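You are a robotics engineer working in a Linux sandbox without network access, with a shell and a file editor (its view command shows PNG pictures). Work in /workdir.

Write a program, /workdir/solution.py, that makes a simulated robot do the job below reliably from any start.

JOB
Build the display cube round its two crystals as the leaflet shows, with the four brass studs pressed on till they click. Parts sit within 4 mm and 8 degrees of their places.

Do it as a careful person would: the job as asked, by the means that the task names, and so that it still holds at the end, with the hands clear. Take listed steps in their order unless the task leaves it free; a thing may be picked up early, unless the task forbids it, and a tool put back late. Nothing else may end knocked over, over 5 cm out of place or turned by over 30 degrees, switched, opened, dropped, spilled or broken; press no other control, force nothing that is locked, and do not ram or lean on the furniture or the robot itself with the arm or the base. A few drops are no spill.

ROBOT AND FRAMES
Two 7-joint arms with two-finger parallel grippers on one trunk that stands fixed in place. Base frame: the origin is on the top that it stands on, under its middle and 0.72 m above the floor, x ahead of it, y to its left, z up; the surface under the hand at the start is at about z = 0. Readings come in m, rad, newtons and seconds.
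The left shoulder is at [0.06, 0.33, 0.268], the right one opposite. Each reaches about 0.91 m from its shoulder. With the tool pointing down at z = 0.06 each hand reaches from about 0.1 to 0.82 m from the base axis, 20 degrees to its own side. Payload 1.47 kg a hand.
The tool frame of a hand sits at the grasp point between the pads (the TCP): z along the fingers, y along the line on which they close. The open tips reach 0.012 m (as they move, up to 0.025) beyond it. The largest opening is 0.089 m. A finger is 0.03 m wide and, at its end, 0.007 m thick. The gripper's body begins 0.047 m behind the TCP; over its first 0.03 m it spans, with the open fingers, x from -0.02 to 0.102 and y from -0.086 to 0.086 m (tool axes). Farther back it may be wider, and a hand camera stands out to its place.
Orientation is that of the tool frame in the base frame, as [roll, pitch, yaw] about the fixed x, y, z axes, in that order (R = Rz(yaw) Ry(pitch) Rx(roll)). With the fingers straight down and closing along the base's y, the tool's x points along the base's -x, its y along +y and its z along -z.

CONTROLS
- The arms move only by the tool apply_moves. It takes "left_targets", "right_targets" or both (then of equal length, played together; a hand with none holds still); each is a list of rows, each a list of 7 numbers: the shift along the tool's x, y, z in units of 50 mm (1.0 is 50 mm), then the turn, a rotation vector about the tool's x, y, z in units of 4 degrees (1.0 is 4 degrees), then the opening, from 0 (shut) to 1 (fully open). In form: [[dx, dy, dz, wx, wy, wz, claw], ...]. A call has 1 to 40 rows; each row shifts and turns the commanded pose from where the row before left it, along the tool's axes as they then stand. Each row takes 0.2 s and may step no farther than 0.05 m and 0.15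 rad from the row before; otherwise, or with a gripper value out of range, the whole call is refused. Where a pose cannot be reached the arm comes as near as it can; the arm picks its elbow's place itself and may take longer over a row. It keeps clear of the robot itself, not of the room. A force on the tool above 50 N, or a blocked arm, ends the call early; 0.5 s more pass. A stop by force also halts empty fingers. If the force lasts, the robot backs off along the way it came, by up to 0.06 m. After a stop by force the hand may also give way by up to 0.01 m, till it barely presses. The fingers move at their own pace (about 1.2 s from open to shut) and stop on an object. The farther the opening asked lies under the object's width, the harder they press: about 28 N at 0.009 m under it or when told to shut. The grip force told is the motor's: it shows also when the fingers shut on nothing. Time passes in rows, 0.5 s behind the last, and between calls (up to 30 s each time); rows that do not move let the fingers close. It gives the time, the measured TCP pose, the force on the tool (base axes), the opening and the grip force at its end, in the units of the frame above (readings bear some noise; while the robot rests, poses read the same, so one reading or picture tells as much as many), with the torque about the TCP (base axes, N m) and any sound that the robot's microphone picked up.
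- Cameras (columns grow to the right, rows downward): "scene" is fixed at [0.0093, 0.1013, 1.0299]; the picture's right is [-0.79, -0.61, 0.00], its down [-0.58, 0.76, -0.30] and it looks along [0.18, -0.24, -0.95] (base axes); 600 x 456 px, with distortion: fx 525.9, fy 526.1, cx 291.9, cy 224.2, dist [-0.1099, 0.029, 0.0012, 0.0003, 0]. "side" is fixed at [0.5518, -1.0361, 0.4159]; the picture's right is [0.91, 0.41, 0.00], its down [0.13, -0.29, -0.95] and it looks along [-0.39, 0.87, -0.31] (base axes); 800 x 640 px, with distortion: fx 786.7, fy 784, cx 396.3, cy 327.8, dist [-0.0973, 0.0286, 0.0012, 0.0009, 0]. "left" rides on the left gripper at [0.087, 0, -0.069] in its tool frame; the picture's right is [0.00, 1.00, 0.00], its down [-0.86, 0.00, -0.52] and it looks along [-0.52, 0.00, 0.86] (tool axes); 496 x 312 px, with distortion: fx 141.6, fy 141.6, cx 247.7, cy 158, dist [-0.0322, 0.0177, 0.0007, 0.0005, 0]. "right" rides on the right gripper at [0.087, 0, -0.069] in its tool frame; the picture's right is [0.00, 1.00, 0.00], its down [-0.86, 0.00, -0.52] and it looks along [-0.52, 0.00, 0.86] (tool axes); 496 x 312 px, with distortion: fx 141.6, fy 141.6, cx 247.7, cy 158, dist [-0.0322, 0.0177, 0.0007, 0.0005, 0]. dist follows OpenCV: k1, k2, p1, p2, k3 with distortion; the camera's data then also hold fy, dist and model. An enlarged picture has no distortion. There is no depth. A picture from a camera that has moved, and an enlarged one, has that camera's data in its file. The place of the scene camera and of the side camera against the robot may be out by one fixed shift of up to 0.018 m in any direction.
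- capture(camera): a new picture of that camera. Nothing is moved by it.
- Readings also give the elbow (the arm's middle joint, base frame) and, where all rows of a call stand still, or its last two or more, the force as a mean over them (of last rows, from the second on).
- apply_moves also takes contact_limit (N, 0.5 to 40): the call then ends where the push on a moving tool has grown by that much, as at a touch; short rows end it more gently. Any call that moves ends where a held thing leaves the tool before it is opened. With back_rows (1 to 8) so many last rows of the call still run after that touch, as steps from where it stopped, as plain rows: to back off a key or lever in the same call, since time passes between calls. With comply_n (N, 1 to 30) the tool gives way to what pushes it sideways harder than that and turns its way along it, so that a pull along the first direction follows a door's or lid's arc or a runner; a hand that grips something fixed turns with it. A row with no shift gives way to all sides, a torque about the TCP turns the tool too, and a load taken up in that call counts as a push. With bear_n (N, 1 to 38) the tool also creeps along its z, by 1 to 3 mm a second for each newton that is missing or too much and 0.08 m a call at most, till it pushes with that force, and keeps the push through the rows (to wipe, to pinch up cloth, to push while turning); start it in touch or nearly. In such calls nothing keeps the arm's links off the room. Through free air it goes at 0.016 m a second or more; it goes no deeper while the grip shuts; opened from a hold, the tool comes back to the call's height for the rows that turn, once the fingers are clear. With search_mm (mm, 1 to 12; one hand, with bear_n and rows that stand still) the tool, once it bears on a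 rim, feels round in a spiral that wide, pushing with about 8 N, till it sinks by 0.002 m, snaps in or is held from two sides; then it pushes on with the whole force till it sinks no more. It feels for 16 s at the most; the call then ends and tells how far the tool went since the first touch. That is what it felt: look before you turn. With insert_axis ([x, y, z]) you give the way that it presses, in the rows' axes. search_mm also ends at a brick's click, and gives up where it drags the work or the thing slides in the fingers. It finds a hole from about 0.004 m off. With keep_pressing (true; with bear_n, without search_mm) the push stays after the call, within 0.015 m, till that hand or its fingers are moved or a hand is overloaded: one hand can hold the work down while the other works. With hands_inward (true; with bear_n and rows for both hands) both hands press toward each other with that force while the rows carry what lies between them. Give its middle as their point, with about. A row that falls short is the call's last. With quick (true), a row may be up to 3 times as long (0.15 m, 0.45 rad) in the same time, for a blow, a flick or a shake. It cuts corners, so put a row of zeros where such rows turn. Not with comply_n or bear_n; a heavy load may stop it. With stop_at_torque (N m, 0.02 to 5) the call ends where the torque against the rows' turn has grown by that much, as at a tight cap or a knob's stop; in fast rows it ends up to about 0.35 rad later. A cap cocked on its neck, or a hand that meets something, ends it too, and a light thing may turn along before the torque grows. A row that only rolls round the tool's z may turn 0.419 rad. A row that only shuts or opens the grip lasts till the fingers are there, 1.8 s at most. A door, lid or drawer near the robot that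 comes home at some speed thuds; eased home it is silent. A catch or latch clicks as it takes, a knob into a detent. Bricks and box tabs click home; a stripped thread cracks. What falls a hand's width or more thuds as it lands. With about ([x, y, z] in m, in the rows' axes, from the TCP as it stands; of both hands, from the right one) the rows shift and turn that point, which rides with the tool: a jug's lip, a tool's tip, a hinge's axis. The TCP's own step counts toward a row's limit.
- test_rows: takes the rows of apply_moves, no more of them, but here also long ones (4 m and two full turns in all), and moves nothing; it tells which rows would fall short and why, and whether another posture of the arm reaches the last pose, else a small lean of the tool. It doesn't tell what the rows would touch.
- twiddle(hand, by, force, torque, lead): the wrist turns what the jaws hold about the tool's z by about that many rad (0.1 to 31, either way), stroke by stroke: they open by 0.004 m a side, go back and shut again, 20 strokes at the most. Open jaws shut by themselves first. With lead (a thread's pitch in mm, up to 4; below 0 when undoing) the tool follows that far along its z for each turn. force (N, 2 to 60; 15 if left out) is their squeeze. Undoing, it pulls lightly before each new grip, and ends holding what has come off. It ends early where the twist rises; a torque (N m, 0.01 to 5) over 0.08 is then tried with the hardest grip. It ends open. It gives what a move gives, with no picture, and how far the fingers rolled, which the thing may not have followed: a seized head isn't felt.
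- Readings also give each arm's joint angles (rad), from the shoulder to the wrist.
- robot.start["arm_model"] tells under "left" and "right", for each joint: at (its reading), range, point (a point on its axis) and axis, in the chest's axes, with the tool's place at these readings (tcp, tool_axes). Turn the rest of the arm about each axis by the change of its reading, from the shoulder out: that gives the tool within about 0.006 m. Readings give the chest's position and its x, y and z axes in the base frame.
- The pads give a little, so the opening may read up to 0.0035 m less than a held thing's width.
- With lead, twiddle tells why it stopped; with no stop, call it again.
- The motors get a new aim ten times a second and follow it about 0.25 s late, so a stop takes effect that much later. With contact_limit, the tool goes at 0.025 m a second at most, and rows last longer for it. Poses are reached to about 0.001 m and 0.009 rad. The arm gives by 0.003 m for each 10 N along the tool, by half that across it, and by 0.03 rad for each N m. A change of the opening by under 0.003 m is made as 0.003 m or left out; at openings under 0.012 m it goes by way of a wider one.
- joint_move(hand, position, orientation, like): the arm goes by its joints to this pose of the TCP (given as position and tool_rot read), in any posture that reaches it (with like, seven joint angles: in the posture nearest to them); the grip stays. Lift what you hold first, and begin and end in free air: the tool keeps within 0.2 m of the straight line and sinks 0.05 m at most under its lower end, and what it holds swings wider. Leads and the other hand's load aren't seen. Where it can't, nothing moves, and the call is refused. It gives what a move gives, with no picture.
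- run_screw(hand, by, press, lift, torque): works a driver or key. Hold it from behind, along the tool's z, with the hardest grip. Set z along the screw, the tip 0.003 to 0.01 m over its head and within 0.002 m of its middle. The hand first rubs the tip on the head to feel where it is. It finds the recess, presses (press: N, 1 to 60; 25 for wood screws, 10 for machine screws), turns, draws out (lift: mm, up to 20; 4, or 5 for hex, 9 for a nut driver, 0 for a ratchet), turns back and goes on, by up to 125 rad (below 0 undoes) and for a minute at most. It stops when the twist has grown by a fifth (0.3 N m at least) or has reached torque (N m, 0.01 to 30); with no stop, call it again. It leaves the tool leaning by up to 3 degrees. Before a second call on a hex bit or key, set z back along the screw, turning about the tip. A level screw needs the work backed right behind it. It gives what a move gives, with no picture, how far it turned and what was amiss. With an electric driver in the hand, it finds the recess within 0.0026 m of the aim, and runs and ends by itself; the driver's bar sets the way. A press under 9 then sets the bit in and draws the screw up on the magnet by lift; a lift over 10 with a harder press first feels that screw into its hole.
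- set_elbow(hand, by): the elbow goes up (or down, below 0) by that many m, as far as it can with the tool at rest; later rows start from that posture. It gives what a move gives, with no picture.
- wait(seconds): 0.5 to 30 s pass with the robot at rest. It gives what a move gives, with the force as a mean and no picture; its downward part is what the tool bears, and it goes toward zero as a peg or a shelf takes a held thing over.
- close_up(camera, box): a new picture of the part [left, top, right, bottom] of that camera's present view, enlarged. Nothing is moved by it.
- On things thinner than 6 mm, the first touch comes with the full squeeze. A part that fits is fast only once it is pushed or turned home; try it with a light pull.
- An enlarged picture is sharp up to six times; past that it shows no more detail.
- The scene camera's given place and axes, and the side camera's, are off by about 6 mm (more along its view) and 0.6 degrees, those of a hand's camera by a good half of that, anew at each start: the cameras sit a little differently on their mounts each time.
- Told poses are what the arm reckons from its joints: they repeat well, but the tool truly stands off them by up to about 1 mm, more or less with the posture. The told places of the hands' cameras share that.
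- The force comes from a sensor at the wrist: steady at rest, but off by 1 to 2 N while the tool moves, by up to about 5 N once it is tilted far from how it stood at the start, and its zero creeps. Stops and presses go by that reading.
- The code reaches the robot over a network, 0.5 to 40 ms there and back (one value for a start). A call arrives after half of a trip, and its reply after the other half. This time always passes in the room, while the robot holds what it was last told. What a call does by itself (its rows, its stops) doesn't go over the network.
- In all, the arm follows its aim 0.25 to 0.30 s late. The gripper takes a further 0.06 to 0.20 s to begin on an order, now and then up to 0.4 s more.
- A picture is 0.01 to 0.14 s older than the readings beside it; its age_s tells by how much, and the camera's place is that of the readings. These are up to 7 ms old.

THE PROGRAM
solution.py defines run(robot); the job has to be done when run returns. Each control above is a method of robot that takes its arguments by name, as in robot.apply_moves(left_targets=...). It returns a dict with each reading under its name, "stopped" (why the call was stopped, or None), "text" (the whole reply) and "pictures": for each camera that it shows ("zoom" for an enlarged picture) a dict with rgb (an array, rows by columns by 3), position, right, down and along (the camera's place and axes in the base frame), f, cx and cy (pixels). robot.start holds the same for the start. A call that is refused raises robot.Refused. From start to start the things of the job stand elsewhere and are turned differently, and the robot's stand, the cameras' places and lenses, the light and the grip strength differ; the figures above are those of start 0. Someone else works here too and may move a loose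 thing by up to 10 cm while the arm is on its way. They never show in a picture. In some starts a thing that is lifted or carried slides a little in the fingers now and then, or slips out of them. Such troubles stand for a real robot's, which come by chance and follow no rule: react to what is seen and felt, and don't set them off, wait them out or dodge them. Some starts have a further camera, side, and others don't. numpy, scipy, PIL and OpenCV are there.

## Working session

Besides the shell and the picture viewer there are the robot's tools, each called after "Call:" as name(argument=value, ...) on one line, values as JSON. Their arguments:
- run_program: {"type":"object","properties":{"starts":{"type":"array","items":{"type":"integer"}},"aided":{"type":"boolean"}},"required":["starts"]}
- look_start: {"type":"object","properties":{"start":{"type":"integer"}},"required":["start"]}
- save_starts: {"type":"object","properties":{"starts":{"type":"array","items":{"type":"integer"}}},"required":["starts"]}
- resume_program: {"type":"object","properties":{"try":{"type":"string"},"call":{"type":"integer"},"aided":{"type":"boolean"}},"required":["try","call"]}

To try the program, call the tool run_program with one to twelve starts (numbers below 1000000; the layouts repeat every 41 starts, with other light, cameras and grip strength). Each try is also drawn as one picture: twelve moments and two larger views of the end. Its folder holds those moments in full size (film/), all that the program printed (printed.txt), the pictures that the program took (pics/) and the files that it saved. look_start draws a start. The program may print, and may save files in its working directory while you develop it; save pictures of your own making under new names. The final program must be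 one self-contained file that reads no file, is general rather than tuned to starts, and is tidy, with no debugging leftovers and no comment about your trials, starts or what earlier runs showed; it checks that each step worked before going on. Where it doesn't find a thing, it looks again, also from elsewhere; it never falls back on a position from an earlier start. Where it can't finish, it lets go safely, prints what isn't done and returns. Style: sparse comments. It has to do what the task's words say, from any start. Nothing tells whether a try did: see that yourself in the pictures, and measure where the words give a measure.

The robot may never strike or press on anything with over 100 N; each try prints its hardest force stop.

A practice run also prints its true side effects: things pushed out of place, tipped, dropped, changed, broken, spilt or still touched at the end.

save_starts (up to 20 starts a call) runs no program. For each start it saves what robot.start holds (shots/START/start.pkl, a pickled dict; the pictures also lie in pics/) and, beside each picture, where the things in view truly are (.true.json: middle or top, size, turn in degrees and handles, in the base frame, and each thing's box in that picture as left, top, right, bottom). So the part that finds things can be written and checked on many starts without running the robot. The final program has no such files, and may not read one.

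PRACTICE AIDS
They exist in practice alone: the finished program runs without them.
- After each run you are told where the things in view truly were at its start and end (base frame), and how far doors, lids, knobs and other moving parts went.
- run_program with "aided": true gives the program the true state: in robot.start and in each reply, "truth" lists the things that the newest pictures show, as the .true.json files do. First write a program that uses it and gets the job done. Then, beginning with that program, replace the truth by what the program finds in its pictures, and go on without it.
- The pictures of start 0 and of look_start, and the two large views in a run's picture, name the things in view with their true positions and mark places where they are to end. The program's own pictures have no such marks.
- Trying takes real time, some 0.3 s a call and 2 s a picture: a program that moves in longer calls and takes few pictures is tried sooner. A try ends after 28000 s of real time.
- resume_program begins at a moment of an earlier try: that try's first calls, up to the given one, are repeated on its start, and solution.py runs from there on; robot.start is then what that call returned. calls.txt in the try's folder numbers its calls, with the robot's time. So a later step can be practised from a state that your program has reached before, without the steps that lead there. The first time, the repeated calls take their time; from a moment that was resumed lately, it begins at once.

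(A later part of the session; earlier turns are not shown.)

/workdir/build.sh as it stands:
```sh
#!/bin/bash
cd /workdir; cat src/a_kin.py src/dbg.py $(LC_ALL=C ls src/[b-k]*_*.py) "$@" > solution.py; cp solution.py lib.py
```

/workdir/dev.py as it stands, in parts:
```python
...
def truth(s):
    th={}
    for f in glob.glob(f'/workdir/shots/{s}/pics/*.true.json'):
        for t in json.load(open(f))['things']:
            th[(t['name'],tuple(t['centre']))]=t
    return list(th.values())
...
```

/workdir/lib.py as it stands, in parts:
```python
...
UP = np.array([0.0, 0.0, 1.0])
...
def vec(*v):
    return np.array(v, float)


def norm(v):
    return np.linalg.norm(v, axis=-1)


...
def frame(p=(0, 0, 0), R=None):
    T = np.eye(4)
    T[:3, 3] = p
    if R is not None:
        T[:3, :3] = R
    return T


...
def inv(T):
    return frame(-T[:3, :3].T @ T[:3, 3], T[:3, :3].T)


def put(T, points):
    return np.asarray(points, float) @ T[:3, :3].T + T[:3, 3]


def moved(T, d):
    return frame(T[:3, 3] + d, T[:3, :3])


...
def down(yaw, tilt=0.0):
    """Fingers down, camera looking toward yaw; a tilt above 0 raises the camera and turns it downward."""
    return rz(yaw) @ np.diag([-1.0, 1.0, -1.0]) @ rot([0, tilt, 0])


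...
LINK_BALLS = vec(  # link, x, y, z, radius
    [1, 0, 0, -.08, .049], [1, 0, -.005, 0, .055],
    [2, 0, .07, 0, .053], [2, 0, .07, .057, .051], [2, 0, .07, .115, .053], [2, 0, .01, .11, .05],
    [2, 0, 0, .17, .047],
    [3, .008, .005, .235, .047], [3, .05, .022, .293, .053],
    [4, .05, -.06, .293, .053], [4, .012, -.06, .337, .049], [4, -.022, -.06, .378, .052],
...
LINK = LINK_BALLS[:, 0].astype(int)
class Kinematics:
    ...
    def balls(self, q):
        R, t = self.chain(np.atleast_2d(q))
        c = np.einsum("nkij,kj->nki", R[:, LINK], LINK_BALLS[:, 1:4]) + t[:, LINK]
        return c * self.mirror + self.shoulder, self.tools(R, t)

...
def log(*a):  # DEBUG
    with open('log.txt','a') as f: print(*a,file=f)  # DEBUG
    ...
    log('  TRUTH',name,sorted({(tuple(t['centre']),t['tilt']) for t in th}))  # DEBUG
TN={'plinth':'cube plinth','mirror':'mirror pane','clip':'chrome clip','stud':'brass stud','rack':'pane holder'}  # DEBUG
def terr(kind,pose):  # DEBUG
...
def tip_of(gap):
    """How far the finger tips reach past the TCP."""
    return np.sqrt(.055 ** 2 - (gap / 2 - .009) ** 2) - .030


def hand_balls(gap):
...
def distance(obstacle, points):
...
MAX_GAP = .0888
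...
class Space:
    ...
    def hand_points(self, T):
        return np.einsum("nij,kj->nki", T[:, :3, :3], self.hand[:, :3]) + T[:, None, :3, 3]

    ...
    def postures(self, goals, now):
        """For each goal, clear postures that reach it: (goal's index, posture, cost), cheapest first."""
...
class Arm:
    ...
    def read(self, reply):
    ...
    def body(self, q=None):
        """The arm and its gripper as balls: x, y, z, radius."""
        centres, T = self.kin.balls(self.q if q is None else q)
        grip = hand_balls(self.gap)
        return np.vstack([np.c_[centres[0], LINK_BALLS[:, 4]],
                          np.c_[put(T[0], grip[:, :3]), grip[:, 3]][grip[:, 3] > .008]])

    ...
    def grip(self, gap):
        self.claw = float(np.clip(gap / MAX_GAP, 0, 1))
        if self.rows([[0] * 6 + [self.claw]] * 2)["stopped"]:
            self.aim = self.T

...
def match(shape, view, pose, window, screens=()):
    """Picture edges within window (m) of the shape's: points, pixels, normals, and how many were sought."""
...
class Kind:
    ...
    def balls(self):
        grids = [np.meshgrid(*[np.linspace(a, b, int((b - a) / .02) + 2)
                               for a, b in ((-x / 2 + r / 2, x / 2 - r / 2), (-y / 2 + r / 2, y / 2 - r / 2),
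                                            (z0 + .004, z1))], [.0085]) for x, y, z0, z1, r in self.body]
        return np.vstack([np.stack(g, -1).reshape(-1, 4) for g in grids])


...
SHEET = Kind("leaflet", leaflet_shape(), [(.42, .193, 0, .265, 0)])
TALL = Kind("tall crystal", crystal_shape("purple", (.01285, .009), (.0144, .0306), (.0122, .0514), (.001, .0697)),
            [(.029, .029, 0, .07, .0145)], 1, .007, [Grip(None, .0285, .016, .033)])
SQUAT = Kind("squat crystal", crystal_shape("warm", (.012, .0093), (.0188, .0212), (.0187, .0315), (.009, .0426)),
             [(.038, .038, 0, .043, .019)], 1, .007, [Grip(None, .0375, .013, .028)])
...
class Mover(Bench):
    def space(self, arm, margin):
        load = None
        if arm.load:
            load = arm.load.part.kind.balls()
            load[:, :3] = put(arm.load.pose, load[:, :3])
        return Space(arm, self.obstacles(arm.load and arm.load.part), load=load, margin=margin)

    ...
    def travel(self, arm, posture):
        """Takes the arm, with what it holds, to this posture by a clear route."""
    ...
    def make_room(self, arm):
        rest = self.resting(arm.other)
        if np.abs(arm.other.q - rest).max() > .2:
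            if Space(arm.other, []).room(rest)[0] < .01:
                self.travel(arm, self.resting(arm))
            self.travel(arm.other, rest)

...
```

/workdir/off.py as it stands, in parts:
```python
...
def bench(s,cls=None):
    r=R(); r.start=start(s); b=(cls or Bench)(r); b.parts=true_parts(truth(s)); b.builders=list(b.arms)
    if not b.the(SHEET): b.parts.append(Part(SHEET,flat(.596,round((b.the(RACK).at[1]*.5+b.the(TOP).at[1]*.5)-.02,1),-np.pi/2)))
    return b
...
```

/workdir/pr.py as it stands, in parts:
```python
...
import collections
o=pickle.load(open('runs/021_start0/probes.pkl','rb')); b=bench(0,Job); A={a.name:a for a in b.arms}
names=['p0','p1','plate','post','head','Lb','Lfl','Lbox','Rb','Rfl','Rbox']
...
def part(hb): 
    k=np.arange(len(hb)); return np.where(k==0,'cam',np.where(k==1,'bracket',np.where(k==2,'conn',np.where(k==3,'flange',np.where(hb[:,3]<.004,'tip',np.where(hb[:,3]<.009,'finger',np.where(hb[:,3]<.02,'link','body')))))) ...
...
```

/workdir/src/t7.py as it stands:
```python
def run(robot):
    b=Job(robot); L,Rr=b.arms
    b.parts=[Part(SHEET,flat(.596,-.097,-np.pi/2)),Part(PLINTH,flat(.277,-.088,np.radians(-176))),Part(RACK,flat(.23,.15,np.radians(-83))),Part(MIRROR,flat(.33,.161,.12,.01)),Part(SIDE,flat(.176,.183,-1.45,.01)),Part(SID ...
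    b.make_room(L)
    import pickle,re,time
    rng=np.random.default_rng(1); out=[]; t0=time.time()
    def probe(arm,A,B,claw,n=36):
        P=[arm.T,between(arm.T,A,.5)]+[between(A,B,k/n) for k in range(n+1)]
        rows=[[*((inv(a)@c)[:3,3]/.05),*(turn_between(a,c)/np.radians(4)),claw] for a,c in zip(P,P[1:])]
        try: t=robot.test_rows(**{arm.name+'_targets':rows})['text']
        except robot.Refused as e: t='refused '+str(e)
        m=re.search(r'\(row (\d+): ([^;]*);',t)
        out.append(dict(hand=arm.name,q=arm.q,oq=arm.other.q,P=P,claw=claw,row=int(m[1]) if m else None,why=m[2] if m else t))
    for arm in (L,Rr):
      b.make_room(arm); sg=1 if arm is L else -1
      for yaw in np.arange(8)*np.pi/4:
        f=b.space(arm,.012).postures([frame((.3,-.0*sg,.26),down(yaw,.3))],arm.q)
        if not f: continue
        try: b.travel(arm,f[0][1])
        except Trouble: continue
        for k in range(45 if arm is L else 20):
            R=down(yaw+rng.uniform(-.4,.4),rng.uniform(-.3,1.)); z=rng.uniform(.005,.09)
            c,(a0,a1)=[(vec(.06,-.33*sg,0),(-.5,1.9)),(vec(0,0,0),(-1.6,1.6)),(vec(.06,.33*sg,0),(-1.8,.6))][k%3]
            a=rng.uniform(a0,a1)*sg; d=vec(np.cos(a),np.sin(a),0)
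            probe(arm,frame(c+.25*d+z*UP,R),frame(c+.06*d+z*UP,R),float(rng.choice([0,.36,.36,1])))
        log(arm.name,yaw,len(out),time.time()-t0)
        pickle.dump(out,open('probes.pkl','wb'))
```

```bash
cd /workdir && python3 pr.py .0888 | grep -E "'b'|'fl'|'box'|own"; cat > pr2.py <<'EOF'
from pr import *
for p in D:
    if 'body' not in p['why']: continue
    a=p['arm']; hb=hand_balls(.0888); pts=put(p['T'],hb[:,:3]); nm=part(hb)
    for c in ((.06,.33),(.06,-.33)):
        d=norm(pts[:,:2]-c)-hb[:,3]
        if d.min()<.12: 
            own=(c[1]>0)==(p['hand']=='left')
            loc=put(inv(p['T']),[*c,pts[d.argmin(),2]])
            print('own' if own else 'oth',nm[d.argmin()],'%d z%d'%(d.min()*1e3,pts[d.argmin(),2]*1e3),p['claw'],'ang%d'%np.degrees(np.arctan2((pts[d.argmin(),1]-c[1])*np.sign(-c[1]),pts[d.argmin(),0]-c[0])))
EOF
python3 pr2.py | sort | awk '{k=$1" "$2; a[k]=a[k]" | "$3" "$4" "$5" "$6} END{for(k in a) print k, a[k]}' | cut -c1-900
```

```text
("ot's body", 'b', np.str_('cam')) 10s 16s 16 18o 19 19 19 21 21o 21o 22s 22 24 26
("ot's body", 'b', np.str_('finger')) 23s 29 29o
("ot's body", 'b', np.str_('link')) 14 15 15 23 24 30o 32o 32o
("ot's body", 'b', np.str_('tip')) 20o 22 23o 27o 30 33 33o 34 37s 37
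("ot's body", 'fl', np.str_('finger')) 18o 21 23 24o 27s
("ot's body", 'fl', np.str_('link')) 27o
("ot's body", 'fl', np.str_('tip')) -1 4s 4 7s 7 11s 12 18 24s 28 29 31s 31o 32
("ot's body", 'own', np.str_('L5')) -82 -80 -75s -75 -74 -74o -70 -69 -57 -55s -53o -43s -42 -40 -40 -34 -33s -32 -31 -29 -29 -21s -20 -18o -12s -9 7o 8 9o 9o 16s 33
("ot's body", 'own', np.str_('L6')) -50o 13 13 13 13o 14s 14s 14 14 14 14 14o 14o 14o 15 15 17s 17
("ot's body", 'own', np.str_('cam')) 14o 15s 18 18 23o 24s 29s
own tip  | 61 z15 0.36 ang53 | 67 z56 1.0 ang81 | 69 z65 0.36 ang74 | 78 z51 0.36 ang36 | 80 z32 0.0 ang13 | 80 z47 1.0 ang-13 | 81 z52 0.36 ang33 | 82 z36 0.36 ang34 | 82 z82 0.36 ang-10 | 82 z86 0.0 ang-2 | 82 z86 1.0 ang13 | 83 z40 0.36 ang-14 | 84 z71 0.36 ang15 | 85 z37 1.0 ang12 | 85 z74 0.0 ang1
own link  | 103 z147 0.0 ang59 | 112 z106 0.36 ang6 | 114 z111 0.36 ang40 | 62 z139 0.36 ang51 | 63 z112 0.36 ang86 | 63 z119 0.36 ang55 | 66 z125 0.36 ang119 | 66 z134 0.36 ang24 | 67 z161 0.36 ang-10 | 68 z138 0.0 ang28 | 70 z125 0.36 ang11 | 71 z151 0.36 ang81 | 74 z131 0.36 ang87 | 74 z98 1.0 ang38 | 76 z107 0.36 ang-4 | 76 z48 1.0 ang-40 | 77 z80 0.36 ang38 | 78 z79 0.36 ang56 | 78 z81 0.0 ang-8 | 78 z96 1.0 ang-11 | 79 z66 0.36 ang44 | 80 z64 1.0 ang-26 | 80 z77 0.36 ang21 | 80 z78 0.0 ang26 | 81 z98 0.0 ang3 | 82 z103 1.0 ang6 | 90 z99 0.0 ang-17
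oth tip  | 65 z22 0.36 ang4 | 67 z17 0.36 ang18 | 67 z22 0.0 ang45 | 67 z69 1.0 ang83 | 68 z85 0.36 ang89 | 70 z61 1.0 ang70 | 75 z42 1.0 ang48 | 76 z44 0.36 ang39
oth flange  | 73 z126 0.0 ang89 | 86 z149 0.36 ang50
own flange  | 115 z143 1.0 ang9 | 119 z159 1.0 ang29
own finger  | 63 z28 0.0 ang73 | 71 z77 0.0 ang52 | 72 z12 0.36 ang11 | 73 z23 0.0 ang0 | 76 z57 1.0 ang6 | 78 z35 1.0 ang-3 | 83 z40 0.0 ang-2
oth link  | 62 z115 1.0 ang40 | 63 z123 0.36 ang38 | 64 z88 0.36 ang80 | 65 z148 1.0 ang113 | 68 z130 0.36 ang24 | 68 z150 0.0 ang-3 | 70 z110 0.36 ang25 | 71 z78 0.36 ang60 | 71 z94 0.36 ang56 | 73 z84 1.0 ang50 | 77 z103 0.36 ang-4 | 78 z97 0.36 ang30 | 79 z97 1.0 ang32 | 80 z111 0.36 ang32 | 80 z74 1.0 ang25 | 80 z89 0.36 ang-18
own conn  | 115 z122 0.0 ang51 | 117 z134 0.36 ang37
own cam  | 117 z88 0.36 ang60 | 61 z176 1.0 ang16 | 63 z114 0.36 ang44 | 63 z155 0.36 ang60 | 63 z155 1.0 ang30 | 64 z180 0.0 ang76 | 65 z140 0.36 ang35 | 66 z150 1.0 ang47 | 67 z137 1.0 ang-7 | 67 z146 1.0 ang-2 | 67 z156 0.36 ang28 | 67 z191 0.36 ang64 | 70 z133 0.0 ang-20 | 70 z169 0.36 ang19 | 71 z110 0.36 ang1 | 72 z182 0.0 ang71 | 73 z113 0.36 ang-18 | 74 z142 0.0 ang-23 | 76 z106 0.0 ang25 | 79 z186 0.36 ang-5 | 83 z140 0.36 ang88 | 84 z172 0.36 ang107 | 90 z85 0.36 ang0
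oth finger  | 72 z28 0.36 ang46 | 73 z33 0.36 ang77 | 77 z89 0.36 ang47 | 79 z23 1.0 ang13 | 82 z45 0.0 ang23
oth cam  | 58 z136 0.0 ang57 | 60 z116 1.0 ang52 | 64 z158 0.36 ang30 | 64 z163 0.0 ang16 | 66 z132 0.36 ang25 | 67 z137 0.36 ang17 | 67 z145 0.0 ang61 | 68 z167 0.36 ang19 | 68 z179 0.36 ang71 | 68 z184 1.0 ang54 | 69 z108 1.0 ang-21 | 69 z135 1.0 ang30 | 70 z174 1.0 ang22 | 71 z138 0.36 ang1 | 79 z85 0.36 ang46
```

```bash
cd /workdir && cat > pr3.py <<'EOF'
from pr import *
S=[]
for p in D:
    if 'body' not in p['why']: continue
    a=p['arm']; hb=hand_balls(.0888); pts=put(p['T'],hb[:,:3]); L=a.kin.balls(p['qe'])[0][0]
    own=(norm(L[LINK>=5][:,None]-L[LINK<=2])-LINK_BALLS[LINK<=2,4]-LINK_BALLS[LINK>=5,4,None]).min()
    oth=(norm(L[LINK>=5][:,None]-a.other.body(p['oq'])[:,:3])-a.other.body(p['oq'])[:,3]-LINK_BALLS[LINK>=5,4,None]).min()
    for c in ((.06,.33),(.06,-.33)):
        d=norm(pts[:,:2]-c)-hb[:,3]
        if d.min()<.1 and own>.025 and oth>.025: S.append((p['T'],vec(*c),p['claw']))
S.append((frame((.1736,-.2996,.0465),Rotation.from_euler('xyz',[180,-45.8,-136],degrees=True).as_matrix()),vec(.06,-.33),.36))
print(len(S))
T=np.array([s[0] for s in S]); C=np.array([s[1] for s in S]); cl=np.array([s[2] for s in S])
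def res(x,full=False):
    B=x.reshape(-1,4); B=np.vstack([B,B*[1,-1,1,1]])
    P=np.einsum('nij,kj->nki',T[:,:3,:3],B[:,:3])+T[:,None,:3,3]
    d=norm(P[...,:2]-C[:,None])-B[:,3]
    return (d.min(1),d.argmin(1)%(len(B)//2)) if full else d.min(1)
best=None; rng=np.random.default_rng(0)
for it in range(60):
    x0=vec([0,.045,0,.09],[0,.06,-.05,.09],[.086,0,-.079,.088],[0,.03,-.03,.09]).ravel()+rng.normal(0,.008,16)
    r=least_squares(lambda x:np.r_[res(x),.02*(x-x0)],x0,loss='soft_l1',f_scale=.002)
    if best is None or r.cost<best.cost: best=r
print(best.x.reshape(-1,4)*1e3); d,k=res(best.x,True)
for j in range(4): print(j,' '.join('%d%s'%(round(a*1e3),{0:'s',.36:'',1:'o'}[c]) for a,c in sorted(zip(d[k==j],cl[k==j]))))
print(d[-1],k[-1])
out=[]
for s in range(40):
    for t in truth(s):
        if t['name'] in('chrome clip','brass stud','tall crystal','squat crystal'):
            c=vec(*t['centre'][:2]); r=min(norm(c-[.06,.33]),norm(c-[.06,-.33]))
            if r<.125: out.append((round(r*1e3),s,t['name'][-4:]))
print(sorted(set(out)))
EOF
python3 pr3.py
```

```text
65
[[  4.2118  38.3757 -12.3997  99.0624]
 [  0.1676 137.87   -76.3246  36.3372]
 [117.9228  18.7364 -83.9583  59.4404]
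 [ -6.9301  58.3986  23.3203  80.3852]]
0 -13 -7 -5s -2s -1 0 0o 0 0s 1 2o 3o 4 7
1 -2o -2 -1 0o 2 4o
2 -3 -3 -2 -2o -1 -1 -1 0o 0s 1 1 1s 1o 3 4 13
3 -17s -13s -13o -10 -9 -8o -8 -7s -5 -5o -4o -3 -1 -1s 1o 1 1o 2 2s 2o 3s 3 3s 4o 5 7s 8 9o 11
0.010572353432588916 3
[(75, 17, 'stud'), (88, 21, 'stud'), (90, 35, 'clip'), (96, 0, 'stud'), (96, 12, 'clip'), (102, 15, 'stud'), (102, 25, 'stud'), (107, 36, 'stud'), (108, 0, 'stud'), (111, 15, 'clip'), (111, 31, 'clip'), (112, 4, 'clip'), (112, 25, 'clip'), (113, 10, 'stud'), (114, 34, 'clip'), (116, 7, 'stud'), (119, 2, 'stud'), (119, 21, 'stud'), (122, 0, 'clip'), (122, 18, 'stud'), (123, 22, 'clip'), (124, 6, 'stud'), (124, 27, 'clip')]
```

```bash
cd /workdir && cat >> pr3.py <<'EOF'
print('----')
for mode in ('claw','max'):
    H=np.array([hand_balls(c*MAX_GAP if mode=='claw' else MAX_GAP) for c in cl]); nm=part(H[0])
    P=np.einsum('nij,nkj->nki',T[:,:3,:3],H[:,:,:3])+T[:,None,:3,3]; P[...,:2]-=C[:,None]; P[...,1]*=np.sign(C[:,1])[:,None]
    cls=np.select([nm=='cam',nm=='tip',nm=='finger',nm=='link'],[0,1,2,3],4)
    def res2(x,full=False):
        B=x[:12].reshape(-1,4); m=np.r_[x[12:15],0,0][[1,0,2,3,4]]
        d=norm(P[:,:,None]-B[:,:3])-B[:,3]-H[:,:,3,None]-m[cls][None,:,None]
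        d=d.reshape(len(d),-1)
        return (d.min(1),d.argmin(1)) if full else d.min(1)
    best=None
    for it in range(30):
        x0=np.r_[vec([.01,0,.06,.07],[0,0,.12,.065],[0,0,.18,.065]).ravel(),0,0,0]+rng.normal(0,.008,15)
        r=least_squares(lambda x:np.r_[res2(x),.05*(x-x0)],x0,loss='soft_l1',f_scale=.002)
        if best is None or r.cost<best.cost: best=r
    print(mode,best.cost,best.x[:12].reshape(-1,4)*1e3,best.x[12:]*1e3); d,k=res2(best.x,True)
    for j in range(3):
      for n in set(nm):
        m=(k%3==j)&(nm[k//3]==n)
        if m.any(): print(j,n,' '.join('%d%s'%(round(a*1e3),{0:'s',.36:'',1:'o'}[c]) for a,c in sorted(zip(d[m],cl[m]))))
    print('case',d[-1],nm[k[-1]//3],k[-1]%3)
EOF
python3 pr3.py | sed -n '/----/,$p'
```

```text
----
claw 0.0005343313665539339 [[ 42.9854 -11.357   60.6319  60.9409]
 [ -8.1777   3.7338 100.185   90.8457]
 [ 20.7133 -23.8272 176.2446  47.8582]] [-20.7695  -9.1342 -10.9576]
0 link -18o -8o -7 -7o -7 -4s -1 0o 1 2s 3 5s 7 11s 14 23s
0 finger -24 -17o -11 -7 -5o -5o -3 -2 -1s -1 0o 1o 1 1o 2 3o 3o 5 6 6s 17s
0 cam -1
1 link -11 -4 -1 -1o 10 15
1 body 1s
1 finger -3 -1s 0o 8o
1 cam -8s -6o -1 0 0 1s 1 6 14
2 cam -1o -1o -1s -1 1 2 5
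case -0.0023078504539530142 finger 0
max 0.0001521369441736004 [[ 18.6961  -1.3918  65.6168  66.1676]
 [ 10.5319   2.8346 144.7156  58.0288]
 [-23.6965  -5.1326 158.3998  74.0495]] [0.4262 2.4008 0.6496]
0 link -2 -2o 0 0o 0o 1o 1 1 2
0 finger -9o -6s -4 -1 -1o 0s 0 1s 2s 2 2s 5
0 cam -4o 0 2
0 tip -4o -4 -2 -2 -2o -1o -1o -1 -1 0 0o 0o 0s 0 0o 0 0s 1s 1o 3s 4 5 5o 6
1 cam -3s -2 -2 -1o -1 0s 0 1 1 1o 3 5
2 cam -6s -4s 0 5 7
case 0.0055372954170960845 tip 0
```

```bash
cd /workdir && cat > rf.py <<'EOF'
from off import *
import re
b=bench(0,Job); A={a.name:a for a in b.arms}
def gaps(a,q):
    L,T=a.kin.balls(q); hb=hand_balls(.0888); big=hb[:,3]>.008
    H=np.einsum('nij,kj->nki',T[:,:3,:3],hb[big,:3])+T[:,None,:3,3]
    M=np.concatenate([L,H],1); size=np.r_[LINK_BALLS[:,4],hb[big,3]]; idx=np.r_[LINK,np.full(big.sum(),7)]; r=LINK_BALLS[:,4]
    o=[(norm(L[:,near,None]-M[:,None,far])-r[near,None]-size[far]).min() for near,far in ((LINK<=2,idx>=5),(LINK==1,idx==4),((LINK==3)|(LINK==4),idx==7))]
    o+=[(distance(s,M[:,idx>=3])-size[idx>=3]).min() for s in (b.stand[3],b.stand[4],b.stand[5],b.stand[8])]
    return np.round(np.array(o)*1e3).astype(int),T[-1,:3,3].round(3)
seen=set()
for f in sorted(glob.glob('runs/01[5-9]*/log.txt')+glob.glob('runs/02*/log.txt')):
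    hand='?'
    for l in open(f):
        m=re.match(r'(pick .*?|cal|outlook) (left|right)',l); hand=m[2] if m else hand
        if l.startswith('REFUSED'):
            v=[np.array(x.split(),float) for x in re.findall(r'\[([^\]]*)\]',l)]
            if tuple(v[1].round(1)) in seen: continue
            seen.add(tuple(v[1].round(1)))
            print(f[5:-8],hand,v[0].round(1),v[1].round(2),*gaps(A[hand],np.linspace(v[0],v[1],12)),gaps(A[hand],v[1][None])[0])
EOF
python3 rf.py
```

```text
017_start3 left [-1.1 -0.1  1.   2.1 -0.1  2.   1. ] [-1.28  0.48  1.54  2.04 -0.32  2.05 -0.63] [ 95 198 156 274 246 183 605] [0.314 0.341 0.24 ] [ 96 199 161 391 369 198 605]
017_start5 left [-1.1 -0.1  1.   2.2 -0.2  1.9  0.9] [-1.22  0.51  1.58  2.13 -0.31  2.01 -0.62] [ 76 198 163 265 232 161 553] [0.295 0.309 0.223] [ 76 199 167 368 372 174 553]
017_start5 left [-0.9  0.1  1.1  2.2 -0.1  1.9 -1. ] [-1.12  0.58  1.62  2.09 -0.29  2.   -1.54] [ 84 198 148 294 256 173 506] [0.297 0.268 0.23 ] [ 90 199 148 337 389 191 512]
017_start5 right [ 0.8 -0.1  0.4  2.4 -0.1 -0.2 -0.4] [ 0.69  0.1   0.51  2.73 -0.54 -0.29 -0.42] [ 80 169 206  54 197 133 173] [0.148 0.114 0.095] [ 80 169 206  54 209 139 173]
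018_start0 right [ 1.   0.5 -1.6  2.2  0.4  1.8  0.1] [ 1.1   0.05 -0.81  2.22  0.16  1.71 -0.19] [156 197 181 235 237 486 158] [ 0.29  -0.222  0.181] [164 197 196 269 237 486 194]
018_start0 right [ 2.   0.3 -1.8  2.1  0.3  1.9 -0.4] [ 1.58 -0.1  -0.89  2.26  0.08  1.64 -0.38] [160 197 172 204 195 391 198] [ 0.242 -0.144  0.19 ] [160 197 205 213 241 391 202]
018_start0 right [-1.2  0.7  1.5  2.2  0.   2.1 -2.3] [-1.31  1.07  2.21  2.25 -0.2   2.28 -2.27] [ 27 199 126 275 400 491 134] [ 0.198 -0.291  0.32 ] [ 31 199 126 285 400 525 170]
018_start0 right [-2.2  1.3  1.8  2.6 -0.7  1.7 -2. ] [-2.18  1.39  1.64  2.8  -0.71  1.76 -1.98] [ 14 159 191 296 509 561  24] [ 0.16  -0.322  0.091] [ 14 159 191 296 539 561  24]
018_start0 right [ 0.8  0.8 -1.4  2.5  0.5  2.   0.8] [ 1.59  1.24 -2.04  2.68  0.5   2.11  2.41] [ 20 172 141  85 255 339  29] [ 0.16  -0.322  0.18 ] [ 21 172 141  85 255 339  29]
018_start0 right [ 1.3  1.4 -1.9  2.7  0.6  2.2  1.7] [ 1.55  1.24 -1.72  2.78  0.8   1.94  2.42] [ 13 156 113  90 281 328  24] [ 0.16  -0.322  0.091] [ 30 156 166  90 281 328  24]
018_start0 right [ 1.3  1.4 -1.9  2.7  0.6  2.2  1.7] [ 1.5   1.52 -1.68  2.74  0.85  2.14  2.24] [ 12 161 112  80 337 291  24] [ 0.16  -0.322  0.091] [ 30 161 147  80 360 291  24]
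018_start0 right [ 1.3  1.4 -1.9  2.7  0.6  2.2  1.7] [ 1.02  1.28 -1.56  2.72  0.84  2.11  2.41] [ 13 165 112 131 337 345   2] [ 0.159 -0.329  0.089] [ 41 165 141 195 377 409   2]
```

```bash
cd /workdir && python3 - <<'EOF'
s=open('src/t7.py').read()
i=s.index("    for arm in (L,Rr):")
s=s[:i]+'''    b.make_room(L); arm=L
    for gap in (.025,.05):
      L.grip(gap)
      for a in (.2,.7,1.2,1.6):
        c=vec(.06,-.33,0); d=vec(np.cos(a),np.sin(a),0)
        f=b.space(arm,.012).postures([frame(c+.24*d+.2*UP,down(a,.7))],arm.q)
        log(a,len(f))
        if not f: continue
        try: b.travel(arm,f[0][1])
        except Trouble: continue
        for k in range(18):
            R=down(a+rng.uniform(-.5,.5),rng.uniform(.3,1.1)); z=rng.uniform(.015,.04); e=a+rng.uniform(-.25,.25); d=vec(np.cos(e),np.sin(e),0)
            probe(arm,frame(c+.16*d+z*UP,R),frame(c+.06*d+z*UP,R),gap/MAX_GAP)
        pickle.dump(out,open('probes.pkl','wb'))
'''
open('src/t8.py','w').write(s)
EOF
./build.sh src/t8.py; python3 -c "
from dev import *
for s in (17,21,35,12,15,25):
  print(s,[(t['name'][-4:],t['centre'][:2]) for t in truth(s) if min(np.hypot(t['centre'][0]-.06,abs(t['centre'][1])-.33),1)<.104])"
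```

```text
17 [('stud', [0.088, -0.26])]
21 [('stud', [0.12, -0.394])]
35 [('clip', [0.15, -0.327])]
12 [('clip', [0.102, -0.244])]
15 [('stud', [0.144, 0.273])]
25 [('stud', [-0.022, -0.27])]
```

Call:
run_program(starts=[0], aided=true)

```text
start 0: the program ran to its end; ended at 27 s after 123 calls; force stops 0; side effects: none; picture: runs/022_start0/film.png
truly, at the start (base frame, m): cube plinth middle [0.277, -0.088, 0.02], turned -176.0 degrees; tall crystal middle [0.207, -0.242, 0.035], turned -75.0 degrees; squat crystal middle [0.434, 0.014, 0.022], turned 76.0 degrees; mirror pane middle [0.33, 0.161, 0.066], turned -83.0 degrees; side pane middle [0.176, 0.183, 0.065], turned -83.0 degrees; side pane middle [0.186, 0.104, 0.065], turned -83.0 degrees; chrome clip middle [0.073, -0.163, 0.015], turned 109.0 degrees; chrome clip middle [0.148, -0.245, 0.015], turned -45.0 degrees; chrome clip middle [0.249, -0.514, 0.015], turned 155.0 degrees; chrome clip middle [0.207, -0.306, 0.015], turned -58.0 degrees; top pane middle [0.384, -0.351, 0.014], turned 89.0 degrees; brass stud middle [0.279, -0.436, 0.008], turned 59.0 degrees; brass stud middle [0.355, -0.199, 0.008], turned -135.0 degrees; brass stud middle [0.155, -0.317, 0.008], turned -16.0 degrees; brass stud middle [0.164, -0.358, 0.008], turned -150.0 degrees; display cube leaflet middle [0.587, -0.097, 0.133], turned -89.0 degrees
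truly, at the end (base frame, m): cube plinth middle [0.277, -0.088, 0.02], turned -176.0 degrees; tall crystal middle [0.207, -0.242, 0.035], turned -75.0 degrees; squat crystal middle [0.434, 0.014, 0.022], turned 76.0 degrees; mirror pane middle [0.33, 0.161, 0.066], turned -83.0 degrees; side pane middle [0.176, 0.183, 0.065], turned -83.0 degrees; side pane middle [0.186, 0.104, 0.065], turned -83.0 degrees; chrome clip middle [0.073, -0.163, 0.015], turned 109.0 degrees; chrome clip middle [0.148, -0.245, 0.015], turned -45.0 degrees; chrome clip middle [0.249, -0.514, 0.015], turned 155.0 degrees; chrome clip middle [0.207, -0.306, 0.015], turned -58.0 degrees; top pane middle [0.384, -0.351, 0.014], turned 89.0 degrees; brass stud middle [0.279, -0.436, 0.008], turned 59.0 degrees; brass stud middle [0.355, -0.199, 0.008], turned -135.0 degrees; brass stud middle [0.155, -0.317, 0.008], turned -16.0 degrees; brass stud middle [0.164, -0.358, 0.008], turned -150.0 degrees; pane holder middle [0.231, 0.149, 0.014], turned -83.0 degrees
```

```bash
cd /workdir && ./build.sh; cat runs/022_start0/log.txt | tr '\n' ';' | cut -c1-600; echo; sed -i "s#runs/021_start0/probes.pkl','rb'))#runs/021_start0/probes.pkl','rb'))+[dict(p,now=1) for p in pickle.load(open('runs/022_start0/probes.pkl','rb'))]#" pr.py; cat > pr4.py <<'EOF'
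from pr import *
print(collections.Counter((p['why'][:70],(p['row'] or 0)>2) for p in o if 'now' in p))
B=vec([.0187,0,.0656,.066],[.0105,0,.1447,.058],[-.0237,0,.158,.074])
for mode in ('claw','max'):
  R=collections.defaultdict(list)
  for p in D:
    if 'now' not in p or 'body' not in p['why']: continue
    hb=hand_balls(p['claw']*MAX_GAP if mode=='claw' else MAX_GAP); P=put(p['T'],hb[:,:3])-[.06,-.33,0]
    d=norm(P[:,None]-B[:,:3])-B[:,3]-hb[:,3,None]; i,j=np.unravel_index(d.argmin(),d.shape)
    R[(round(p['claw'],2),j,part(hb)[i])].append(round(d.min()*1e3))
  for k,v in sorted(R.items()): print(mode,*k,sorted(v))
EOF
python3 pr4.py
```

```text
0.2 6;0.7 6;1.2 6;1.6 0;0.2 6;0.7 6;1.2 6;1.6 0;

Counter({("the arm would meet the robot's body", True): 96, ('the arm is stretched', False): 11, ('the arm would meet the other arm', True): 1})
claw 0.28 0 finger [1]
claw 0.28 0 tip [-8, -5, -1, 0, 0, 0, 0, 0, 1, 2, 3, 3, 3, 3, 4, 5, 5, 7]
claw 0.28 1 cam [-6, -6, -6, -5, -5, -5, -4, -4, -4, -4, -4, -4, -3, -2, -2, -2, -2, -2, 1, 2, 3]
claw 0.28 2 cam [-10, -8, -7, -5, -5, -5, 3, 6]
claw 0.56 0 finger [1]
claw 0.56 0 tip [-3, -2, 0, 1, 2, 2, 3, 4, 6, 6, 6, 7, 8]
claw 0.56 1 cam [-7, -6, -6, -6, -5, -5, -4, -4, -4, -4, -3, -3, -2, -2, -2, -2, -1, -1, -1, 0, 0, 0, 0, 1, 1, 1, 2, 3]
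claw 0.56 2 cam [-6, -5, -4, -3, -2, 0]
max 0.28 0 tip [-6, -3, -1, 0, 2, 3, 5, 7, 10, 11, 11, 11, 13, 13, 13, 13, 17, 18, 20, 21]
max 0.28 1 cam [-6, -6, -6, -5, -5, -5, -4, -4, -4, -4, -4, -4, -3, -2, -2, -2, -2, -2, 1, 2, 3]
max 0.28 2 cam [-10, -8, -7, -5, -5, -5, 3]
max 0.56 0 tip [-4, -1, 1, 4, 4, 7, 8, 8, 12, 14, 14]
max 0.56 1 cam [-7, -6, -6, -6, -5, -5, -4, -4, -4, -4, -3, -3, -2, -2, -2, -2, -2, -1, -1, -1, 0, 0, 0, 0, 1, 1, 1, 2, 3, 5, 7]
max 0.56 2 cam [-6, -5, -4, -3, -2, 0]
```

```bash
cd /workdir && cat > pr5.py <<'EOF'
from pr import *
S=[]
for p in D:
    if 'body' not in p['why']: continue
    gap=p['claw']*MAX_GAP if 'now' in p else MAX_GAP
    a=p['arm']; hb=hand_balls(gap); pts=put(p['T'],hb[:,:3]); L=a.kin.balls(p['qe'])[0][0]
    own=(norm(L[LINK>=5][:,None]-L[LINK<=2])-LINK_BALLS[LINK<=2,4]-LINK_BALLS[LINK>=5,4,None]).min()
    oth=(norm(L[LINK>=5][:,None]-a.other.body(p['oq'])[:,:3])-a.other.body(p['oq'])[:,3]-LINK_BALLS[LINK>=5,4,None]).min()
    for c in ((.06,.33),(.06,-.33)):
        d=norm(pts[:,:2]-c)-hb[:,3]
        if d.min()<.1 and own>.025 and oth>.025: S.append((moved(p['T'],-vec(*c,0)),gap))
S.append((frame((.1736-.06,-.2996+.33,.0465),Rotation.from_euler('xyz',[180,-45.8,-136],degrees=True).as_matrix()),.032))
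T=np.array([s[0] for s in S]); G=np.array([s[1] for s in S]); tip=tip_of(G); print(len(S))
rng=np.random.default_rng(0)
def hand(x):
    H=[]
    for s in(-1,1):
        H+=[np.c_[0*G,s*(G/2+x[0]),tip-x[1],0*G+x[2]],np.c_[0*G,s*(G/2*x[3]+x[4]),0*G+x[5],0*G+x[6]],np.c_[0*G+x[7],s*(0*G+x[8]),0*G+x[9],0*G+x[10]]]
    H=np.stack(H,1); return np.einsum('nij,nkj->nki',T[:,:3,:3],H[...,:3])+T[:,None,:3,3],H[...,3]
def res(x,full=False):
    P,r=hand(x); B=x[11:].reshape(-1,3); c=np.c_[B[:,0],0*B[:,0],B[:,1]]
    d=(norm(P[:,:,None]-c)-B[:,2]-r[...,None]).reshape(len(P),-1)
    return (d.min(1),d.argmin(1)) if full else d.min(1)
best=None
for it in range(60):
    x0=np.r_[.005,.015,.018,.7,.03,-.05,.02,.086,.005,-.079,.021, .018,.065,.066, .01,.145,.058, -.02,.16,.07]
    r=least_squares(lambda x:np.r_[res(x),.03*(x-x0)],x0+rng.normal(0,.008,len(x0)),loss='soft_l1',f_scale=.0015)
    if best is None or r.cost<best.cost: best=r
x=best.x; print(best.cost,x[:3]*1e3,x[3:7]*1e3,x[7:11]*1e3,x[11:].reshape(-1,3)*1e3); d,k=res(x,True)
for h in range(3):
  for j in range(3):
    m=(k%3==j)&(k//3%3==h)
    if m.any(): print(h,j,np.sort((d[m]*1e3).round().astype(int)).tolist())
print(d[-1],k[-1])
EOF
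python3 pr5.py
```

```text
159
0.0002797697439972027 [ 5.6976 -1.0601  4.9893] [699.2333  11.6029 -79.5056  44.0149] [ 90.528    8.4939 -83.4408  15.5621] [[ 15.0194  55.703   72.7321]
 [  9.1827 136.4533  58.6622]
 [  5.7538 193.1433  66.3059]]
0 0 [-11, -8, -7, -5, -4, -4, -4, -4, -4, -3, -3, -3, -3, -2, -2, -2, -2, -2, -2, -2, -2, -2, -1, -1, -1, -1, -1, 0, 0, 0, 0, 0, 0, 0, 0, 0, 0, 0, 0, 0, 0, 0, 0, 0, 0, 0, 1, 1, 1, 1, 1, 1, 1, 1, 1, 1, 1, 2, 2, 2, 2, 2, 3, 3, 3, 3, 3, 3, 4, 4, 5, 5, 5, 5, 8]
1 0 [-4, -1, -1, -1, 0, 0, 0, 1, 2, 6]
1 1 [3]
2 0 [1, 1]
2 1 [-5, -4, -3, -3, -3, -3, -3, -2, -2, -1, -1, -1, -1, -1, -1, -1, -1, -1, -1, -1, -1, -1, -1, -1, 0, 0, 0, 0, 0, 0, 0, 0, 0, 0, 0, 0, 0, 1, 1, 1, 1, 1, 1, 1, 1, 1, 1, 1, 1, 1, 2, 2, 2, 2, 2, 2, 4, 7, 25]
2 2 [-6, -2, -1, -1, -1, 0, 0, 1, 1, 1, 1, 2]
0.004619252734275579 9
```

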